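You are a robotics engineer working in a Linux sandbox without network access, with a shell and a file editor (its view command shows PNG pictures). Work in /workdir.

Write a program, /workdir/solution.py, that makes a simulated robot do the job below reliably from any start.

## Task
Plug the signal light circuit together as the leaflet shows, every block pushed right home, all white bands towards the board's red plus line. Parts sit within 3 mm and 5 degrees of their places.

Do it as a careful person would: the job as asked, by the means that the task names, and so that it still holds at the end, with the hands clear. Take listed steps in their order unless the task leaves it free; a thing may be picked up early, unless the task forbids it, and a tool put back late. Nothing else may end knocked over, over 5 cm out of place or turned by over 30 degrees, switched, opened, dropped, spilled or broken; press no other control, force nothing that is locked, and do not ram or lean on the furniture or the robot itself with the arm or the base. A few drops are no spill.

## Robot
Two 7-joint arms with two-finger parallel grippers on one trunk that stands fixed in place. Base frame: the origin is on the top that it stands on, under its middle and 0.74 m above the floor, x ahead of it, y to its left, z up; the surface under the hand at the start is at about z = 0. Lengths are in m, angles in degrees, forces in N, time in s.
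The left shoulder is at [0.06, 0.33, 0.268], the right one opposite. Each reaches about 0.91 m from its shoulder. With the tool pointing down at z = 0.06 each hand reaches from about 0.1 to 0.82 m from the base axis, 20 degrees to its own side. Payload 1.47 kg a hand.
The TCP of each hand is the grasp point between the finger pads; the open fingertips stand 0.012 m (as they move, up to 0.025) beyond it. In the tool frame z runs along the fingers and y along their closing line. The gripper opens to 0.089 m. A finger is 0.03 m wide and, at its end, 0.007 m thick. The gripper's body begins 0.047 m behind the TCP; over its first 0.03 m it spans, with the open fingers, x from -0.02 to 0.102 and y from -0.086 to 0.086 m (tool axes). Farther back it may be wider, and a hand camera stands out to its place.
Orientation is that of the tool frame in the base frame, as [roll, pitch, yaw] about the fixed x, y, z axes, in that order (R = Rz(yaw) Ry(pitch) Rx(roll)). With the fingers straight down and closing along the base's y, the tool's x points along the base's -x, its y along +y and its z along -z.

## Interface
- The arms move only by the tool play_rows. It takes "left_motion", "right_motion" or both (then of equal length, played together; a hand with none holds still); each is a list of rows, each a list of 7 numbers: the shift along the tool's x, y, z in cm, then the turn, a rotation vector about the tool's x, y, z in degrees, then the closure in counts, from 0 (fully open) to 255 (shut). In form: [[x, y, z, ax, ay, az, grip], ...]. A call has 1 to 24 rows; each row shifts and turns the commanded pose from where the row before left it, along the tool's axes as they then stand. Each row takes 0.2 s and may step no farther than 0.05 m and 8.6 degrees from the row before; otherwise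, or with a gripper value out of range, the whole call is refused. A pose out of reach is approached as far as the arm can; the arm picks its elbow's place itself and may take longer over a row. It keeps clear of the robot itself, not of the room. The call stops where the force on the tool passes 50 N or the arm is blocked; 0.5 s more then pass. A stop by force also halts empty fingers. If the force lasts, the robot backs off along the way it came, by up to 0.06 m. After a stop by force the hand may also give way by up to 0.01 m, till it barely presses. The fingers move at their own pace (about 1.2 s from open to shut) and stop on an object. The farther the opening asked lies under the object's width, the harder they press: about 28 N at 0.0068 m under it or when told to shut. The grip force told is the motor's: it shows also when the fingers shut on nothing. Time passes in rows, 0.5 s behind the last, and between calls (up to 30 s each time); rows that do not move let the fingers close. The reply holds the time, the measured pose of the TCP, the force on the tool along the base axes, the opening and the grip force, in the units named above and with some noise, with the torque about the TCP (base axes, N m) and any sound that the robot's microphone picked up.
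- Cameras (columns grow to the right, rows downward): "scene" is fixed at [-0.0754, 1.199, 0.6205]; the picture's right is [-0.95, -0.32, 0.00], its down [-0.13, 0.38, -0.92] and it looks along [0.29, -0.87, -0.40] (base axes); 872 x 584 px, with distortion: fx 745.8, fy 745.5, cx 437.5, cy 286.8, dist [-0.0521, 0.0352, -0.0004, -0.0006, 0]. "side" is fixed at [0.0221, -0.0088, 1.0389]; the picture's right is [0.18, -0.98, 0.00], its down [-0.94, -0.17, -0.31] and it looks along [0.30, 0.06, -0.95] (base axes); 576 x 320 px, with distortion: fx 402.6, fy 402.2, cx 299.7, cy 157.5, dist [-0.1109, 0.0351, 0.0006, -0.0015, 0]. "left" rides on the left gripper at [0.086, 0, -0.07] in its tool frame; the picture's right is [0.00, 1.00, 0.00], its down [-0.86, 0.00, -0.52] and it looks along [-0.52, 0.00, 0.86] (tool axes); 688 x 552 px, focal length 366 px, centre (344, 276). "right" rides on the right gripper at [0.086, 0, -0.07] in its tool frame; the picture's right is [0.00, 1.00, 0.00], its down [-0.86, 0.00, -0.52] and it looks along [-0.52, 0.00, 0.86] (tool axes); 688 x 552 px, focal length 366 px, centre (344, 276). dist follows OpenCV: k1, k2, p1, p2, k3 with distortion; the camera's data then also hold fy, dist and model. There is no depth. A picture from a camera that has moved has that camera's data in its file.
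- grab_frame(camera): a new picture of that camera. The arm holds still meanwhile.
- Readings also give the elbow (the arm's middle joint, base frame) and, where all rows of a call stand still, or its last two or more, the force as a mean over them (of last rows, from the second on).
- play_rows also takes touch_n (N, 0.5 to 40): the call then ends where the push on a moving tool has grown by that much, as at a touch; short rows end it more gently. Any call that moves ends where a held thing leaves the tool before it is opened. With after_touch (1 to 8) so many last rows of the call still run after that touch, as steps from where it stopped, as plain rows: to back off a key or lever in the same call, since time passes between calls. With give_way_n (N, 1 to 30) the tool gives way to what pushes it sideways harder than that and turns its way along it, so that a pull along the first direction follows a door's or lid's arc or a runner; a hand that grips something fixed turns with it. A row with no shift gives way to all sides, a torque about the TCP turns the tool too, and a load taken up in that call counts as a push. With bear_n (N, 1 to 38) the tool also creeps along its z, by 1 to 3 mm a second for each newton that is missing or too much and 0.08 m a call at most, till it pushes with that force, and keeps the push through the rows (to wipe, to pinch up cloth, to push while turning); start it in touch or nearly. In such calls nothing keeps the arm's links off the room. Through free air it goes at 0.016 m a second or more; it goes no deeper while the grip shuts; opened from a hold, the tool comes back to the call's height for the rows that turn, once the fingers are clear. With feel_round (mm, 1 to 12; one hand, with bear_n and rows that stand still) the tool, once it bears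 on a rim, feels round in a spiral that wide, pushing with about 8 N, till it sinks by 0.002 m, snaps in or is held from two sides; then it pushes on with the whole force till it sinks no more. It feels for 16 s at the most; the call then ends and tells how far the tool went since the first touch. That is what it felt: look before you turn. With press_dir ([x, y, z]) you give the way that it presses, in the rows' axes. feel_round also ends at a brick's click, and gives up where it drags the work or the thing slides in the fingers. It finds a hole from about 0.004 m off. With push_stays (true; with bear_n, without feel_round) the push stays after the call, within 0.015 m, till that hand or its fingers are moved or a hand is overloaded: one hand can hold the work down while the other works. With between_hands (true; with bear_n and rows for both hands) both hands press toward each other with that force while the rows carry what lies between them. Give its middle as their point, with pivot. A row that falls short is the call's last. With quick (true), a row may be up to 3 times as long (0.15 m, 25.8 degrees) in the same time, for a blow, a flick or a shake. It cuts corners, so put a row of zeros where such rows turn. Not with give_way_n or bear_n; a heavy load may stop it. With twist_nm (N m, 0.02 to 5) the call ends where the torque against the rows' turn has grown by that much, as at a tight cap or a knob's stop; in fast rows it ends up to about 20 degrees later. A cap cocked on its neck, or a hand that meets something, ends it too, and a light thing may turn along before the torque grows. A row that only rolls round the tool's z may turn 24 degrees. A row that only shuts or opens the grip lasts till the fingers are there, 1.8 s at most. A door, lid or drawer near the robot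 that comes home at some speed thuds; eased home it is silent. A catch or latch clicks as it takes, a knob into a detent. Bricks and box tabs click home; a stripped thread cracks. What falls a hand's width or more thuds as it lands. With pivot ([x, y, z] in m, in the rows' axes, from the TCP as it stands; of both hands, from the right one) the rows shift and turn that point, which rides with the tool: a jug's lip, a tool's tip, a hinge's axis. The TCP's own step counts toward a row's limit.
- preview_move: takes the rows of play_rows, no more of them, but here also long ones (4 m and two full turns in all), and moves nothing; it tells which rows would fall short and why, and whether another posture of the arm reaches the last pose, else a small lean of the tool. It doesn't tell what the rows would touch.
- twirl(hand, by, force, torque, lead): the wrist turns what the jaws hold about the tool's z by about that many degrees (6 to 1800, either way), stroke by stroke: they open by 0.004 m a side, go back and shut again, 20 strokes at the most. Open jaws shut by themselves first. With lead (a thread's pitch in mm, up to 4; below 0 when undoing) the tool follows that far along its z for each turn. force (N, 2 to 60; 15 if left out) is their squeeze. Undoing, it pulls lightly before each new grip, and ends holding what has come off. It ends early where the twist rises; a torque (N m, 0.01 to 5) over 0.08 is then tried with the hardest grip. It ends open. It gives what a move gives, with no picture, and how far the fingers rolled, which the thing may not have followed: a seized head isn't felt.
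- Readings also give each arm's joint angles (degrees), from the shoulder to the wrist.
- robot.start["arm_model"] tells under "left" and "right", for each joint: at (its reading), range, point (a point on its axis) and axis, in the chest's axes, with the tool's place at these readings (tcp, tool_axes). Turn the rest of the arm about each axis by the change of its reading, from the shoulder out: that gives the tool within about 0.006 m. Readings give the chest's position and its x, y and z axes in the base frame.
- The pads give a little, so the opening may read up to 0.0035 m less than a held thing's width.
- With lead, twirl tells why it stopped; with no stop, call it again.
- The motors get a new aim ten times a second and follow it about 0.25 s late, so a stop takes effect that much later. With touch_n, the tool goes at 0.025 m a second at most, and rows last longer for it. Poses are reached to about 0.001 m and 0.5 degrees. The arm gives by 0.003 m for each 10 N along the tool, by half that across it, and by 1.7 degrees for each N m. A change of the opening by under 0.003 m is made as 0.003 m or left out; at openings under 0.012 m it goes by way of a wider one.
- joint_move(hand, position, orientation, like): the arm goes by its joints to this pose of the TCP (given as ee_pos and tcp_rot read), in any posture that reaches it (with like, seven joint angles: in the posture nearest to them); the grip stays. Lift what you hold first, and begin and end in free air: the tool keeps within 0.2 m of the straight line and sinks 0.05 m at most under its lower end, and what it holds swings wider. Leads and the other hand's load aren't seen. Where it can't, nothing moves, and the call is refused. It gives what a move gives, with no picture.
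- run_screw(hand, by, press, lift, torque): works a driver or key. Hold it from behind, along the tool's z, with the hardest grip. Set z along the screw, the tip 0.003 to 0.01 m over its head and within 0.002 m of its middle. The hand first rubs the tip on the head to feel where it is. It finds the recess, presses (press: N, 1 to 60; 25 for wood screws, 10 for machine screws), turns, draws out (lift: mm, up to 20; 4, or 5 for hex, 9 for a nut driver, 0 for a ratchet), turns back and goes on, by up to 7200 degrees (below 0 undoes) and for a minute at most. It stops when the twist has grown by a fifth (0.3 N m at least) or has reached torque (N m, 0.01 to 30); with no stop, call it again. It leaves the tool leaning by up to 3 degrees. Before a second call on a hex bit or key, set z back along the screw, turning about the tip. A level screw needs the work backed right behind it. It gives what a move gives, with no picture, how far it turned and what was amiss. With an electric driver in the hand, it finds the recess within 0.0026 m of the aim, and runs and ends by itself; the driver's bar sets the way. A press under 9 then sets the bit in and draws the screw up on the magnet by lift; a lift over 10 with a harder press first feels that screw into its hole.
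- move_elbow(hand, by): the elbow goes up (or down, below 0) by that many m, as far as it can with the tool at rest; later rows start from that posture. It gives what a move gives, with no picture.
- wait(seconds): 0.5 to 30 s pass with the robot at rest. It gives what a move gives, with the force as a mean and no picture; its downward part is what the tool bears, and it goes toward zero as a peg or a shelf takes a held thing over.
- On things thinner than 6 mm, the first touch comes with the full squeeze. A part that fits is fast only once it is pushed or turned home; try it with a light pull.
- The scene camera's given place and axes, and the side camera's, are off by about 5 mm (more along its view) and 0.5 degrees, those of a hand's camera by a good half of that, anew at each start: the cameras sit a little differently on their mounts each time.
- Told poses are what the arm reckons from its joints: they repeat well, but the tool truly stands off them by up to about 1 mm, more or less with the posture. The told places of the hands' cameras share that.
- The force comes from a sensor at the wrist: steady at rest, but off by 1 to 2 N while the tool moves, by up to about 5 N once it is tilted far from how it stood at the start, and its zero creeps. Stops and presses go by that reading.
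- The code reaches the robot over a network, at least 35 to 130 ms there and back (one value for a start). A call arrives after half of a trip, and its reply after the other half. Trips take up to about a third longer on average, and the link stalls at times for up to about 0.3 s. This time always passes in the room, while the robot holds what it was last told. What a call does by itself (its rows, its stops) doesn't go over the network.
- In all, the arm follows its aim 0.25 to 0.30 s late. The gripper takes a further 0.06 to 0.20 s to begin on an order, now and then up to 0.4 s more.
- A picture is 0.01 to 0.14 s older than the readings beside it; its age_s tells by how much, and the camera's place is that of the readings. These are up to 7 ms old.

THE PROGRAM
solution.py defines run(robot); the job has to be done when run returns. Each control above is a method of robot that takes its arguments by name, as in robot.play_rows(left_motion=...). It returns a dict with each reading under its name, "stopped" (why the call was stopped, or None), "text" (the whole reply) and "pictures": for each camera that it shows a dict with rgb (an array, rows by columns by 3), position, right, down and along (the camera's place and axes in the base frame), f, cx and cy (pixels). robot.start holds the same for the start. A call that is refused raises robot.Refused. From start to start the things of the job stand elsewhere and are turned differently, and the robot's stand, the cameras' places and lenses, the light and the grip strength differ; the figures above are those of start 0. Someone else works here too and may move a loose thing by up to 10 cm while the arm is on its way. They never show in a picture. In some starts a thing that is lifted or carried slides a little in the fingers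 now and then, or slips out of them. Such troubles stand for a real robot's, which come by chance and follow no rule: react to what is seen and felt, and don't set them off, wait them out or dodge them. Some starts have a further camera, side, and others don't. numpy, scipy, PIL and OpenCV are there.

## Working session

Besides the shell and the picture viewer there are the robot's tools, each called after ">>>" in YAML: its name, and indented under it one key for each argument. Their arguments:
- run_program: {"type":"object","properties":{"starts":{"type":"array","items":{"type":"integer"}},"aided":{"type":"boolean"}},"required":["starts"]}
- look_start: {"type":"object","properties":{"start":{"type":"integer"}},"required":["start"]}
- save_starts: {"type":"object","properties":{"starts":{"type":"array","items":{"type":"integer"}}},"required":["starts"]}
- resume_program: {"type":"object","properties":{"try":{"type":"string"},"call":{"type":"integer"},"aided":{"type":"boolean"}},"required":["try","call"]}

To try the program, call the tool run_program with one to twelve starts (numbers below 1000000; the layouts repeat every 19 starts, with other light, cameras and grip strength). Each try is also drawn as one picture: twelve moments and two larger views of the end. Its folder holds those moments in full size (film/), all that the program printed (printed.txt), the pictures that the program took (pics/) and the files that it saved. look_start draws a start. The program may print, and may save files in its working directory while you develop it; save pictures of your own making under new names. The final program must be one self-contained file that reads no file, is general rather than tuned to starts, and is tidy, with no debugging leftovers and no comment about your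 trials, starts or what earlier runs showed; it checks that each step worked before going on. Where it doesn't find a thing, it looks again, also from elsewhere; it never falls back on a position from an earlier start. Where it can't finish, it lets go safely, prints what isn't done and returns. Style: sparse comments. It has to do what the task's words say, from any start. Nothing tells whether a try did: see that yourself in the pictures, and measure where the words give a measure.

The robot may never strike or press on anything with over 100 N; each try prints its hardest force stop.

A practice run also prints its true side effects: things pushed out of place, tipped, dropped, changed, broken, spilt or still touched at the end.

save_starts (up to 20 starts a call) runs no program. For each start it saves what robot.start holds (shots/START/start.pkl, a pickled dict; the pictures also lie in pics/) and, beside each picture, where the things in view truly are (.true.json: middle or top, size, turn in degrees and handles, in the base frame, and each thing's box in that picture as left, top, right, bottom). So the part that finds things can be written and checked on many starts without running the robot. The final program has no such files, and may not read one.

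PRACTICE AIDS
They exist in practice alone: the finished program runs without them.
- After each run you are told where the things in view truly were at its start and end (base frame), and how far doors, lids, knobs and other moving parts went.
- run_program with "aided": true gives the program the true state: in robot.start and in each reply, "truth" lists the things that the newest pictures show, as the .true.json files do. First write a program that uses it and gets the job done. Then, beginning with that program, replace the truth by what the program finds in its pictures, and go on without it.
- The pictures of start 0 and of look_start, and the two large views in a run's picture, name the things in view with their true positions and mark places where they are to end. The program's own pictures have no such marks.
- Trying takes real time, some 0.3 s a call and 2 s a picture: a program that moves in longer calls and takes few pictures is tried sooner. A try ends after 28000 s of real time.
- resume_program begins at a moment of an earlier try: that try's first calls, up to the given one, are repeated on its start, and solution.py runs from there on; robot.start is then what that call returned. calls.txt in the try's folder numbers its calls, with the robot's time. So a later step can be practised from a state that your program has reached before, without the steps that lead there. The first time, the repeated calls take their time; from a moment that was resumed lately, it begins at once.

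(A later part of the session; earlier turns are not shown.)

```bash
cd /workdir; awk '{printf "%s%s ", ($4=="grab_frame"? $1"G":substr($4,1,1)), ""}' runs/042_start176/calls.txt | fold -w 250; echo; ls runs/042_start176/pics/*.png | xargs -n1 basename | tr '\n' ' ' | sed 's/.png//g; s/_left/L/g; s/_right/R/g'
```

```text
p p j j w 6G j w 9G j w 12G j w 15G j w 18G j w 21G j w 24G j j w 28G j w 31G j w 34G j w 37G j j w 41G j w 44G j w 47G p j w 51G p p p p w 57G p j w 61G p p p p p j j w 70G w 72G p p p p p w 79G w 81G j w 84G p p p p p p p p w 94G p j w 98G p p p p 
j w 105G p p p p p p p p w 115G p j w 119G p p p p j j w 127G p p p p p p p w 136G p j j j j w 143G p p p p w 149G p j w 153G p p p p p j j j w 163G w 165G p p p p p w 172G w 174G j w p j j w 181G j w 184G j w 187G j w 190G p j w 194G j w 197G j w 20
0G j j w 204G p j j w 209G p p p p p j j w 218G w 220G p p p p p w 227G w 229G j w 232G p p p p p p p w 241G p j w 245G p p p p j w p j j w 256G j w 259G j w 262G j w 265G p j w 269G j w 272G j w 275G j j w 279G p j w 283G p p p p j j j w 292G p p p 
p p p p p p p w 304G p j w 308G p p p p j j w 316G p p p p p p p p p w 327G p j w 331G p p p p j j w 339G p p p p p p p p w 349G p j j w 354G p p p p w 360G p j j j w 366G p p p p p j j w 375G w 377G p p p p p w 384G w 386G j w 389G p p p p p p p p p
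 w 400G p j j w 405G p p p p j w 412G p p p p p p p p p w 423G p j w 427G p p p p w 433G p j w 437G p p p p p j j j w 447G w 449G p p p p p w 456G w 458G j w 461G p p p p p p p p p w 472G p j w 476G p p p p j w 483G p p p p p p p p w 493G p j j w 498
G p p p p p j j j w 508G w 510G p p p p p w 517G w 519G j j w 523G p p p p p p p p w 533G j j w 537G j w 540G j w 543G p 
000L 000R 000_scene 000_side 007L 010L 014L 017L 021R 024R 028R 033R 036L 040L 044L 049R 053R 057R 062R 070R 075R 087R 089L 098R 100L 103L 115L 120L 128L 139L 144L 153L 163L 171R 178R 182R 194R 196L 204R 206L 214L 217L 220L 223L 228R 231R 234R 238R 244R 254R 256L 263R 266L 269L 278L 283L 294L 298L 301L 304L 308R 311R 314R 319R 324L 333L 346L 350R 359R 370R 374L 383L 393L 399L 405L 411R 421R 423L 430R 432L 435L 447L 452L 459L 471L 475R 481R 485R 496R 498L 505R 507L 510L 522L 526L 533L 543L 549L 560L 562R 569L 571R 576R 586R 590L 593L 596L 
```

```bash
cd /workdir; python3 - <<'E'
import cv2,numpy as np
d='runs/042_start176/pics/'
ims=[cv2.resize(cv2.imread(d+n+'.png'),None,fx=0.58,fy=0.58,interpolation=cv2.INTER_AREA) for n in ('204_right','206_left','223_left','283_left','301_left','304_left')]
cv2.imwrite('/tmp/m.png',np.vstack([np.hstack(ims[:3]),np.hstack(ims[3:])]))
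E
sed -n '172,178p;245,253p' runs/042_start176/calls.txt
```

```text
172 257.3 s grab_frame
173 258.3 s wait
174 258.4 s grab_frame
175 261.8 s joint_move
176 262.9 s wait
177 265.0 s play_rows
178 266.5 s joint_move
245 370.6 s grab_frame
246 373.0 s play_rows
247 374.7 s play_rows
248 375.9 s play_rows
249 377.9 s play_rows
250 380.5 s joint_move
251 381.6 s wait
252 383.6 s play_rows
253 385.4 s joint_move
```

View /tmp/m.png

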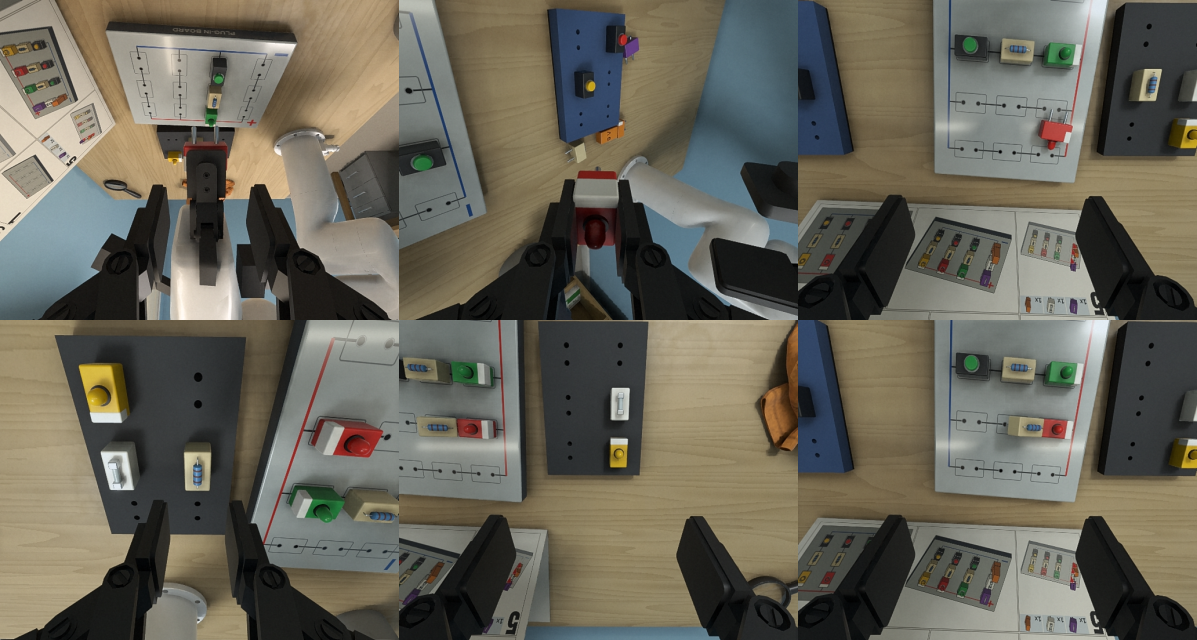

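>>> run_program:
  starts: [700007,700008,700009,700010,700011,700012,700013,700014,700015,700016]
  aided: false

```text
start 700007: the program ran to its end; ended at 718 s after 480 calls; force stops 0; side effects: none; picture: runs/043_start700007/film.png
truly, at the start (base frame, m): plug-in board middle [0.335, 0.07, 0.014], turned -90.0 degrees; battery block middle [0.257, -0.207, 0.047], turned -90.0 degrees; fuse block middle [0.335, 0.347, 0.029], turned -90.0 degrees; link block middle [0.387, -0.276, 0.011], turned 122.0 degrees; green button block middle [0.277, 0.347, 0.029], turned -90.0 degrees; resistor block middle [0.393, 0.283, 0.029], turned -90.0 degrees; green light block middle [0.425, -0.103, 0.011], turned 177.0 degrees; red button block middle [0.442, -0.209, 0.011], turned -173.0 degrees; resistor block middle [0.257, -0.143, 0.029], turned -90.0 degrees; red light block middle [0.221, 0.299, 0.011], turned 94.0 degrees; yellow button block middle [0.358, -0.089, 0.011], turned -11.0 degrees; resistor block middle [0.335, 0.283, 0.029], turned -90.0 degrees; yellow light block middle [0.343, 0.42, 0.011], turned -28.0 degrees; signal circuit leaflet middle [0.588, 0.175, 0.133], turned -85.0 degrees; black block rack middle [0.335, 0.315, 0.011], turned -90.0 degrees; blue block rack middle [0.315, -0.175, 0.011], turned -90.0 degrees
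truly, at the end (base frame, m): plug-in board middle [0.335, 0.07, 0.014], turned -90.0 degrees; battery block middle [0.283, 0.166, 0.053], turned -90.0 degrees; fuse block middle [0.335, 0.166, 0.035], turned -90.0 degrees; link block middle [0.387, 0.166, 0.036], turned -90.0 degrees; green button block middle [0.283, 0.096, 0.035], turned -90.0 degrees; resistor block middle [0.335, 0.096, 0.035], turned -90.0 degrees; green light block middle [0.387, 0.096, 0.039], turned -90.0 degrees; red button block middle [0.283, 0.035, 0.035], turned -90.0 degrees; resistor block middle [0.335, -0.026, 0.035], turned -90.0 degrees; red light block middle [0.387, 0.035, 0.039], turned -90.0 degrees; yellow button block middle [0.283, -0.026, 0.035], turned -90.0 degrees; resistor block middle [0.335, 0.035, 0.035], turned -90.0 degrees; yellow light block middle [0.387, -0.026, 0.039], turned -90.0 degrees; tape measure middle [0.65, -0.43, 0.033], turned -70.0 degrees; signal circuit leaflet middle [0.588, 0.175, 0.133], turned -85.0 degrees; blue block rack middle [0.315, -0.175, 0.011], turned -90.0 degrees
Starting afresh: the right hand did not get hold of the red light.
The circuit is complete.

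start 700008: the program ran to its end; ended at 588 s after 394 calls; force stops 0; side effects: none; picture: runs/043_start700008/film.png
truly, at the start (base frame, m): plug-in board middle [0.335, 0.07, 0.014], turned -90.0 degrees; battery block middle [0.219, -0.186, 0.01], turned 89.0 degrees; fuse block middle [0.335, 0.347, 0.029], turned -90.0 degrees; link block middle [0.344, -0.205, 0.029], turned -92.0 degrees; green button block middle [0.277, 0.347, 0.029], turned -90.0 degrees; resistor block middle [0.393, 0.283, 0.029], turned -90.0 degrees; green light block middle [0.404, -0.142, 0.033], turned -92.0 degrees; red button block middle [0.402, -0.206, 0.029], turned -92.0 degrees; resistor block middle [0.158, -0.103, 0.011], turned -37.0 degrees; red light block middle [0.277, 0.283, 0.033], turned 90.0 degrees; yellow button block middle [0.346, -0.141, 0.029], turned -92.0 degrees; resistor block middle [0.335, 0.283, 0.029], turned -90.0 degrees; yellow light block middle [0.481, 0.341, 0.011], turned -170.0 degrees; blue block rack middle [0.345, -0.173, 0.011], turned -92.0 degrees; black block rack middle [0.335, 0.315, 0.011], turned -90.0 degrees; signal circuit leaflet middle [0.611, 0.081, 0.133], turned -91.0 degrees
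truly, at the end (base frame, m): plug-in board middle [0.335, 0.07, 0.014], turned -90.0 degrees; battery block middle [0.284, 0.166, 0.053], turned -90.0 degrees; fuse block middle [0.335, 0.166, 0.035], turned -90.0 degrees; link block middle [0.387, 0.166, 0.035], turned -90.0 degrees; green button block middle [0.283, 0.096, 0.035], turned -90.0 degrees; resistor block middle [0.335, 0.096, 0.035], turned -90.0 degrees; green light block middle [0.387, 0.096, 0.039], turned -90.0 degrees; red button block middle [0.283, 0.035, 0.035], turned -90.0 degrees; resistor block middle [0.335, -0.026, 0.035], turned 90.0 degrees; red light block middle [0.387, 0.035, 0.039], turned -90.0 degrees; yellow button block middle [0.283, -0.026, 0.035], turned -90.0 degrees; resistor block middle [0.335, 0.035, 0.035], turned -90.0 degrees; yellow light block middle [0.387, -0.026, 0.039], turned -90.0 degrees; signal circuit leaflet middle [0.611, 0.081, 0.133], turned -91.0 degrees; blue block rack middle [0.345, -0.173, 0.011], turned -92.0 degrees; black block rack middle [0.335, 0.315, 0.011], turned -90.0 degrees
The circuit is complete.

start 700009: the program ran to its end; ended at 675 s after 437 calls; force stops 0; side effects: none; picture: runs/043_start700009/film.png
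truly, at the start (base frame, m): plug-in board middle [0.335, 0.07, 0.014], turned -90.0 degrees; battery block middle [0.184, -0.246, 0.01], turned -25.0 degrees; fuse block middle [0.335, 0.347, 0.029], turned -90.0 degrees; link block middle [0.344, -0.219, 0.029], turned -86.0 degrees; green button block middle [0.277, 0.347, 0.029], turned -90.0 degrees; resistor block middle [0.449, 0.294, 0.011], turned -71.0 degrees; green light block middle [0.397, -0.15, 0.033], turned -86.0 degrees; red button block middle [0.401, -0.214, 0.029], turned -86.0 degrees; resistor block middle [0.209, -0.173, 0.011], turned -56.0 degrees; red light block middle [0.277, 0.283, 0.033], turned 90.0 degrees; yellow button block middle [0.339, -0.155, 0.029], turned -86.0 degrees; resistor block middle [0.335, 0.283, 0.029], turned -90.0 degrees; yellow light block middle [0.411, 0.438, 0.011], turned 142.0 degrees; signal circuit leaflet middle [0.58, 0.03, 0.133], turned -85.0 degrees; black block rack middle [0.335, 0.315, 0.011], turned -90.0 degrees; blue block rack middle [0.341, -0.187, 0.011], turned -86.0 degrees
truly, at the end (base frame, m): plug-in board middle [0.335, 0.07, 0.014], turned -90.0 degrees; battery block middle [0.283, 0.166, 0.053], turned -90.0 degrees; fuse block middle [0.335, 0.166, 0.035], turned -90.0 degrees; link block middle [0.387, 0.166, 0.035], turned -90.0 degrees; green button block middle [0.283, 0.096, 0.035], turned -90.0 degrees; resistor block middle [0.335, -0.026, 0.035], turned 90.0 degrees; green light block middle [0.387, 0.096, 0.039], turned -90.0 degrees; red button block middle [0.283, 0.035, 0.035], turned -90.0 degrees; resistor block middle [0.335, 0.035, 0.035], turned 90.0 degrees; red light block middle [0.387, 0.035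, 0.039], turned -90.0 degrees; yellow button block middle [0.282, -0.026, 0.035], turned -90.0 degrees; resistor block middle [0.335, 0.096, 0.035], turned -90.0 degrees; yellow light block middle [0.386, -0.026, 0.039], turned -90.0 degrees; signal circuit leaflet middle [0.58, 0.03, 0.133], turned -85.0 degrees; blue block rack middle [0.341, -0.187, 0.011], turned -86.0 degrees; black block rack middle [0.335, 0.315, 0.011], turned -90.0 degrees
Starting afresh: the fingertips did not meet the resistor.
The circuit is complete.

start 700010: the program ran to its end; ended at 561 s after 389 calls; force stops 0; side effects: none; picture: runs/043_start700010/film.png
truly, at the start (base frame, m): plug-in board middle [0.335, 0.07, 0.014], turned -90.0 degrees; battery block middle [0.217, -0.24, 0.01], turned 84.0 degrees; fuse block middle [0.335, 0.347, 0.029], turned -90.0 degrees; link block middle [0.346, -0.217, 0.029], turned -87.0 degrees; green button block middle [0.277, 0.347, 0.029], turned -90.0 degrees; resistor block middle [0.393, 0.283, 0.029], turned -90.0 degrees; green light block middle [0.395, -0.093, 0.011], turned 107.0 degrees; red button block middle [0.404, -0.214, 0.029], turned -87.0 degrees; resistor block middle [0.228, -0.143, 0.011], turned 113.0 degrees; red light block middle [0.235, 0.237, 0.011], turned 93.0 degrees; yellow button block middle [0.343, -0.153, 0.029], turned -87.0 degrees; resistor block middle [0.335, 0.283, 0.029], turned -90.0 degrees; yellow light block middle [0.393, 0.347, 0.033], turned 90.0 degrees; signal circuit leaflet middle [0.592, 0.002, 0.133], turned -89.0 degrees; black block rack middle [0.335, 0.315, 0.011], turned -90.0 degrees; blue block rack middle [0.344, -0.185, 0.011], turned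 -87.0 degrees
truly, at the end (base frame, m): plug-in board middle [0.335, 0.07, 0.014], turned -90.0 degrees; battery block middle [0.282, 0.166, 0.053], turned -90.0 degrees; fuse block middle [0.335, 0.166, 0.035], turned -90.0 degrees; link block middle [0.387, 0.166, 0.035], turned -90.0 degrees; green button block middle [0.283, 0.096, 0.035], turned -90.0 degrees; resistor block middle [0.335, 0.096, 0.035], turned -90.0 degrees; green light block middle [0.387, 0.096, 0.039], turned -90.0 degrees; red button block middle [0.283, 0.035, 0.035], turned -90.0 degrees; resistor block middle [0.335, -0.026, 0.035], turned 90.0 degrees; red light block middle [0.387, 0.035, 0.039], turned -90.0 degrees; yellow button block middle [0.283, -0.026, 0.035], turned -90.0 degrees; resistor block middle [0.335, 0.035, 0.035], turned -90.0 degrees; yellow light block middle [0.387, -0.026, 0.039], turned -90.0 degrees; signal circuit leaflet middle [0.592, 0.002, 0.133], turned -89.0 degrees; blue block rack middle [0.344, -0.185, 0.011], turned -87.0 degrees; black block rack middle [0.335, 0.315, 0.011], turned -90.0 degrees
The circuit is complete.

start 700011: the program ran to its end; ended at 589 s after 385 calls; force stops 0; side effects: none; picture: runs/043_start700011/film.png
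truly, at the start (base frame, m): plug-in board middle [0.335, 0.02, 0.014], turned -90.0 degrees; battery block middle [0.214, -0.333, 0.01], turned -46.0 degrees; fuse block middle [0.335, 0.297, 0.029], turned -90.0 degrees; link block middle [0.338, -0.248, 0.029], turned -93.0 degrees; green button block middle [0.277, 0.297, 0.029], turned -90.0 degrees; resistor block middle [0.393, 0.233, 0.029], turned -90.0 degrees; green light block middle [0.4, -0.187, 0.033], turned -93.0 degrees; red button block middle [0.396, -0.251, 0.029], turned -93.0 degrees; resistor block middle [0.166, -0.149, 0.011], turned -136.0 degrees; red light block middle [0.199, 0.23, 0.011], turned 81.0 degrees; yellow button block middle [0.342, -0.184, 0.029], turned -93.0 degrees; resistor block middle [0.335, 0.233, 0.029], turned -90.0 degrees; yellow light block middle [0.393, 0.297, 0.033], turned 90.0 degrees; black block rack middle [0.335, 0.265, 0.011], turned -90.0 degrees; signal circuit leaflet middle [0.608, 0.138, 0.133], turned -92.0 degrees; blue block rack middle [0.34, -0.216, 0.011], turned -93.0 degrees
truly, at the end (base frame, m): plug-in board middle [0.335, 0.02, 0.014], turned -90.0 degrees; battery block middle [0.283, 0.116, 0.053], turned -90.0 degrees; fuse block middle [0.335, 0.116, 0.035], turned -90.0 degrees; link block middle [0.387, 0.116, 0.035], turned -90.0 degrees; green button block middle [0.283, 0.046, 0.035], turned -90.0 degrees; resistor block middle [0.335, 0.046, 0.035], turned -90.0 degrees; green light block middle [0.387, 0.046, 0.039], turned -90.0 degrees; red button block middle [0.283, -0.015, 0.035], turned -90.0 degrees; resistor block middle [0.335, -0.076, 0.035], turned 90.0 degrees; red light block middle [0.387, -0.015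, 0.039], turned -90.0 degrees; yellow button block middle [0.283, -0.076, 0.035], turned -90.0 degrees; resistor block middle [0.335, -0.015, 0.035], turned -90.0 degrees; yellow light block middle [0.387, -0.076, 0.039], turned -90.0 degrees; blue block rack middle [0.34, -0.216, 0.011], turned -93.0 degrees; signal circuit leaflet middle [0.608, 0.138, 0.133], turned -92.0 degrees; black block rack middle [0.335, 0.265, 0.011], turned -90.0 degrees
The circuit is complete.

start 700012: the program ran to its end; ended at 614 s after 406 calls; force stops 0; side effects: none; picture: runs/043_start700012/film.png
truly, at the start (base frame, m): plug-in board middle [0.299, 0.067, 0.014], turned -42.0 degrees; battery block middle [0.215, -0.237, 0.01], turned -94.0 degrees; fuse block middle [0.335, 0.347, 0.029], turned -90.0 degrees; link block middle [0.335, -0.207, 0.029], turned -90.0 degrees; green button block middle [0.277, 0.347, 0.029], turned -90.0 degrees; resistor block middle [0.393, 0.283, 0.029], turned -90.0 degrees; green light block middle [0.393, -0.143, 0.033], turned -90.0 degrees; red button block middle [0.401, -0.295, 0.011], turned -78.0 degrees; resistor block middle [0.277, -0.143, 0.029], turned -90.0 degrees; red light block middle [0.183, 0.277, 0.011], turned 140.0 degrees; yellow button block middle [0.335, -0.143, 0.029], turned -90.0 degrees; resistor block middle [0.335, 0.283, 0.029], turned -90.0 degrees; yellow light block middle [0.386, 0.444, 0.011], turned -28.0 degrees; signal circuit leaflet middle [0.608, -0.004, 0.133], turned -89.0 degrees; black block rack middle [0.335, 0.315, 0.011], turned -90.0 degrees; blue block rack middle [0.335, -0.175, 0.011], turned -90.0 degrees
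truly, at the end (base frame, m): plug-in board middle [0.299, 0.067, 0.014], turned -42.0 degrees; battery block middle [0.193, 0.093, 0.053], turned -42.0 degrees; fuse block middle [0.228, 0.131, 0.035], turned 138.0 degrees; link block middle [0.263, 0.17, 0.035], turned -42.0 degrees; green button block middle [0.245, 0.046, 0.035], turned -42.0 degrees; resistor block middle [0.325, 0.043, 0.035], turned -42.0 degrees; green light block middle [0.315, 0.123, 0.039], turned -42.0 degrees; red button block middle [0.29, 0.005, 0.035], turned 138.0 degrees; resistor block middle [0.28, 0.085, 0.035], turned -42.0 degrees; red light block middle [0.36, 0.082, 0.039], turned -42.0 degrees; yellow button block middle [0.335, -0.036, 0.035], turned -42.0 degrees; resistor block middle [0.37, 0.002, 0.035], turned -42.0 degrees; yellow light block middle [0.405, 0.041, 0.039], turned -42.0 degrees; blue block rack middle [0.335, -0.175, 0.011], turned -90.0 degrees; signal circuit leaflet middle [0.608, -0.004, 0.133], turned -89.0 degrees; black block rack middle [0.335, 0.315, 0.011], turned -90.0 degrees
The circuit is complete.

start 700013: the program ran to its end; ended at 549 s after 357 calls; force stops 0; side effects: none; picture: runs/043_start700013/film.png
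truly, at the start (base frame, m): plug-in board middle [0.304, 0.076, 0.014], turned -14.0 degrees; battery block middle [0.265, -0.19, 0.047], turned -93.0 degrees; fuse block middle [0.335, 0.347, 0.029], turned -90.0 degrees; link block middle [0.323, -0.193, 0.029], turned -93.0 degrees; green button block middle [0.277, 0.347, 0.029], turned -90.0 degrees; resistor block middle [0.393, 0.283, 0.029], turned -90.0 degrees; green light block middle [0.44, -0.098, 0.011], turned -82.0 degrees; red button block middle [0.381, -0.197, 0.029], turned -93.0 degrees; resistor block middle [0.269, -0.126, 0.029], turned -93.0 degrees; red light block middle [0.191, 0.284, 0.011], turned 151.0 degrees; yellow button block middle [0.327, -0.129, 0.029], turned -93.0 degrees; resistor block middle [0.335, 0.283, 0.029], turned -90.0 degrees; yellow light block middle [0.393, 0.347, 0.033], turned 90.0 degrees; orange t-shirt middle [0.289, 0.647, 0.031], its own corners (two of the hem, then the upper outer ends) [[0.321, 0.658, 0.009], [0.295, 0.665, 0.001], [0.231, 0.733, 0.001], [0.316, 0.547, 0.002]], the middle of its top edge [0.245, 0.63, 0.002], 21% lying open; signal circuit leaflet middle [0.583, 0.009, 0.133], turned -93.0 degrees; blue block rack middle [0.325, -0.161, 0.011], turned -93.0 degrees
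truly, at the end (base frame, m): plug-in board middle [0.304, 0.077, 0.014], turned -14.0 degrees; battery block middle [0.198, 0.05, 0.053], turned -14.0 degrees; fuse block middle [0.211, 0.1, 0.035], turned 166.0 degrees; link block middle [0.223, 0.151, 0.035], turned -14.0 degrees; green button block middle [0.266, 0.032, 0.035], turned 166.0 degrees; resistor block middle [0.279, 0.083, 0.035], turned 166.0 degrees; green light block middle [0.291, 0.133, 0.039], turned -14.0 degrees; red button block middle [0.325, 0.018, 0.035], turned -14.0 degrees; resistor block middle [0.397, 0.053, 0.035], turned -14.0 degrees; red light block middle [0.35, 0.118, 0.039], turned -14.0 degrees; yellow button block middle [0.384, 0.003, 0.035], turned -14.0 degrees; resistor block middle [0.338, 0.068, 0.035], turned 166.0 degrees; yellow light block middle [0.41, 0.104, 0.039], turned -14.0 degrees; signal circuit leaflet middle [0.583, 0.009, 0.133], turned -93.0 degrees; blue block rack middle [0.325, -0.161, 0.011], turned -93.0 degrees; black block rack middle [0.335, 0.315, 0.011], turned -90.0 degrees
The circuit is complete.

start 700014: the program ran to its end; ended at 537 s after 373 calls; force stops 0; side effects: none; picture: runs/043_start700014/film.png
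truly, at the start (base frame, m): plug-in board middle [0.329, 0.0, 0.014], turned 179.0 degrees; battery block middle [0.182, -0.265, 0.01], turned -120.0 degrees; fuse block middle [0.335, 0.284, 0.029], turned -88.0 degrees; link block middle [0.335, -0.257, 0.029], turned -90.0 degrees; green button block middle [0.277, 0.282, 0.029], turned -88.0 degrees; resistor block middle [0.395, 0.222, 0.029], turned -88.0 degrees; green light block middle [0.393, -0.193, 0.033], turned -90.0 degrees; red button block middle [0.393, -0.257, 0.029], turned -90.0 degrees; resistor block middle [0.153, -0.174, 0.011], turned -166.0 degrees; red light block middle [0.185, 0.206, 0.011], turned -78.0 degrees; yellow button block middle [0.335, -0.193, 0.029], turned -90.0 degrees; resistor block middle [0.337, 0.22, 0.029], turned -88.0 degrees; yellow light block middle [0.393, 0.286, 0.033], turned 92.0 degrees; signal circuit leaflet middle [0.6, 0.05, 0.133], turned -91.0 degrees; black block rack middle [0.336, 0.252, 0.011], turned -88.0 degrees; blue block rack middle [0.335, -0.225, 0.011], turned -90.0 degrees
truly, at the end (base frame, m): plug-in board middle [0.329, 0.0, 0.014], turned 179.0 degrees; battery block middle [0.426, 0.051, 0.053], turned 179.0 degrees; fuse block middle [0.425, -0.002, 0.035], turned 179.0 degrees; link block middle [0.424, -0.054, 0.035], turned -1.0 degrees; green button block middle [0.356, 0.052, 0.035], turned 179.0 degrees; resistor block middle [0.355, -0.001, 0.035], turned 179.0 degrees; green light block middle [0.354, -0.052, 0.039], turned 179.0 degrees; red button block middle [0.295, 0.053, 0.035], turned -1.0 degrees; resistor block middle [0.233, 0.002, 0.035], turned 179.0 degrees; red light block middle [0.293, -0.051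, 0.039], turned 179.0 degrees; yellow button block middle [0.234, 0.054, 0.035], turned -1.0 degrees; resistor block middle [0.294, 0.0, 0.035], turned 179.0 degrees; yellow light block middle [0.232, -0.05, 0.039], turned 179.0 degrees; blue block rack middle [0.335, -0.225, 0.011], turned -90.0 degrees; signal circuit leaflet middle [0.6, 0.05, 0.133], turned -91.0 degrees; black block rack middle [0.336, 0.252, 0.011], turned -88.0 degrees
The circuit is complete.

start 700015: the program ran to its end; ended at 641 s after 447 calls; force stops 0; side effects: none; picture: runs/043_start700015/film.png
truly, at the start (base frame, m): plug-in board middle [0.335, 0.07, 0.014], turned -90.0 degrees; battery block middle [0.157, -0.181, 0.01], turned 61.0 degrees; fuse block middle [0.31, 0.417, 0.011], turned -151.0 degrees; link block middle [0.295, -0.275, 0.011], turned -34.0 degrees; green button block middle [0.277, 0.347, 0.029], turned -90.0 degrees; resistor block middle [0.393, 0.283, 0.029], turned -90.0 degrees; green light block middle [0.406, -0.129, 0.033], turned -87.0 degrees; red button block middle [0.409, -0.193, 0.029], turned -87.0 degrees; resistor block middle [0.216, -0.105, 0.011], turned -53.0 degrees; red light block middle [0.2, 0.294, 0.011], turned 4.0 degrees; yellow button block middle [0.348, -0.132, 0.029], turned -87.0 degrees; resistor block middle [0.335, 0.283, 0.029], turned -90.0 degrees; yellow light block middle [0.46, 0.338, 0.011], turned -114.0 degrees; signal circuit leaflet middle [0.582, 0.026, 0.133], turned -94.0 degrees; blue block rack middle [0.349, -0.164, 0.011], turned -87.0 degrees; black block rack middle [0.335, 0.315, 0.011], turned -90.0 degrees
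truly, at the end (base frame, m): plug-in board middle [0.335, 0.071, 0.014], turned -90.0 degrees; battery block middle [0.283, 0.167, 0.053], turned -90.0 degrees; fuse block middle [0.335, 0.167, 0.035], turned 90.0 degrees; link block middle [0.387, 0.167, 0.036], turned 90.0 degrees; green button block middle [0.282, 0.097, 0.035], turned -90.0 degrees; resistor block middle [0.335, 0.097, 0.035], turned -90.0 degrees; green light block middle [0.387, 0.097, 0.039], turned -90.0 degrees; red button block middle [0.283, 0.036, 0.035], turned -90.0 degrees; resistor block middle [0.335, -0.025, 0.035], turned -90.0 degrees; red light block middle [0.387, 0.036, 0.039], turned -90.0 degrees; yellow button block middle [0.283, -0.025, 0.035], turned -90.0 degrees; resistor block middle [0.335, 0.036, 0.035], turned -90.0 degrees; yellow light block middle [0.387, -0.025, 0.039], turned -90.0 degrees; blue block rack middle [0.349, -0.164, 0.011], turned -87.0 degrees; signal circuit leaflet middle [0.582, 0.026, 0.133], turned -94.0 degrees; black block rack middle [0.335, 0.315, 0.011], turned -90.0 degrees
Starting afresh: the right arm found no way to the other hand.
The circuit is complete.

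start 700016: the program ran to its end; ended at 659 s after 421 calls; force stops 0; side effects: none; picture: runs/043_start700016/film.png
truly, at the start (base frame, m): plug-in board middle [0.235, 0.07, 0.014], turned -90.0 degrees; battery block middle [0.177, -0.207, 0.047], turned -90.0 degrees; fuse block middle [0.21, 0.417, 0.011], turned -6.0 degrees; link block middle [0.235, -0.207, 0.029], turned -90.0 degrees; green button block middle [0.176, 0.344, 0.029], turned -93.0 degrees; resistor block middle [0.288, 0.274, 0.029], turned -93.0 degrees; green light block middle [0.293, -0.143, 0.033], turned -90.0 degrees; red button block middle [0.361, -0.208, 0.011], turned 154.0 degrees; resistor block middle [0.113, -0.203, 0.011], turned -96.0 degrees; red light block middle [0.173, 0.28, 0.033], turned 87.0 degrees; yellow button block middle [0.198, -0.087, 0.011], turned -21.0 degrees; resistor block middle [0.23, 0.277, 0.029], turned -93.0 degrees; yellow light block middle [0.292, 0.338, 0.033], turned 87.0 degrees; signal circuit leaflet middle [0.503, 0.121, 0.133], turned -93.0 degrees; magnifying glass middle [0.53, 0.66, 0.009], turned -65.0 degrees; blue block rack middle [0.235, -0.175, 0.011], turned -90.0 degrees
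truly, at the end (base frame, m): plug-in board middle [0.235, 0.07, 0.014], turned -90.0 degrees; battery block middle [0.183, 0.166, 0.053], turned -90.0 degrees; fuse block middle [0.235, 0.166, 0.035], turned 90.0 degrees; link block middle [0.287, 0.166, 0.035], turned -90.0 degrees; green button block middle [0.183, 0.096, 0.035], turned -90.0 degrees; resistor block middle [0.235, 0.096, 0.035], turned -90.0 degrees; green light block middle [0.287, 0.096, 0.039], turned -90.0 degrees; red button block middle [0.183, 0.035, 0.035], turned -90.0 degrees; resistor block middle [0.235, -0.026, 0.035], turned 90.0 degrees; red light block middle [0.287, 0.035, 0.039], turned -90.0 degrees; yellow button block middle [0.183, -0.026, 0.035], turned 90.0 degrees; resistor block middle [0.235, 0.035, 0.035], turned -90.0 degrees; yellow light block middle [0.287, -0.026, 0.039], turned -90.0 degrees; signal circuit leaflet middle [0.503, 0.121, 0.133], turned -93.0 degrees; blue block rack middle [0.235, -0.175, 0.011], turned -90.0 degrees; lamp dome middle [0.46, 0.155, 0.683], turned 90.0 degrees
The circuit is complete.
```

```bash
cd /workdir; cmp solution.py runs/043_start700016/solution.py && cmp solution.py runs/042_start170/solution.py && echo same; grep -n "#" solution.py | grep -v -- "-----" ; grep -n "print(" solution.py; grep -c "DEV\|pickle\|truth\|open(" solution.py
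```

```text
same
109:# Walls and shelf, each as near as the robot may stand to them.
337:# Hands travel above all that may stand on the table, wherever it has got to.
543:# Hue (degrees), saturation and value: each range fades out over the margin that follows it.
544:# They hold for pictures that are scaled so that the bare board reads BOARD_GREY.
649:# The leaflet's steps: which block goes where on the board, whose y points to the red line.
660:# The frames of the board and the racks lie on their tops.
928:# A block at rest: upright, on either side or on either end.
1329:# The tool's pose is in the block's frame. A block is held to "plug" it in, to "pass" it on or to "shift" it.
1572:# Where a hand's camera looks from: x, y towards its own side, z, and the turn of the tool about the vertical.
1602:    # Looking
1682:    # Handling
1861:    # The steps
1932:        # The first check is stricter than pictures can tell: a block in doubt gets another push.
1891:            print(f"Starting afresh: {trouble}.")
1939:        print(f"Not done: {', '.join(self.left_to_do())}." if self.left_to_do() else "The circuit is complete.")
0
```

View /workdir/runs/043_start700015/film.png

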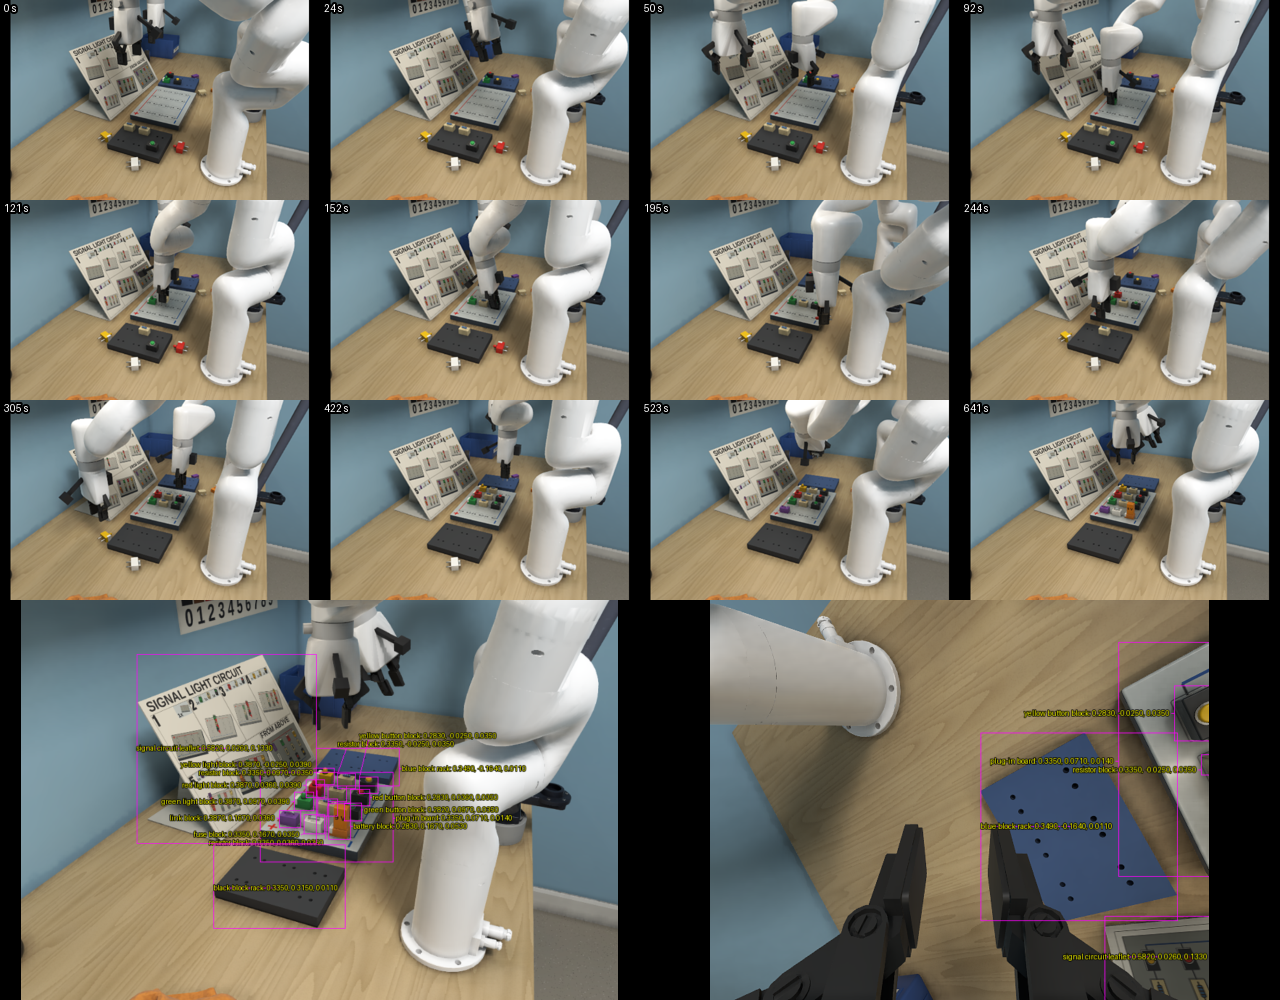

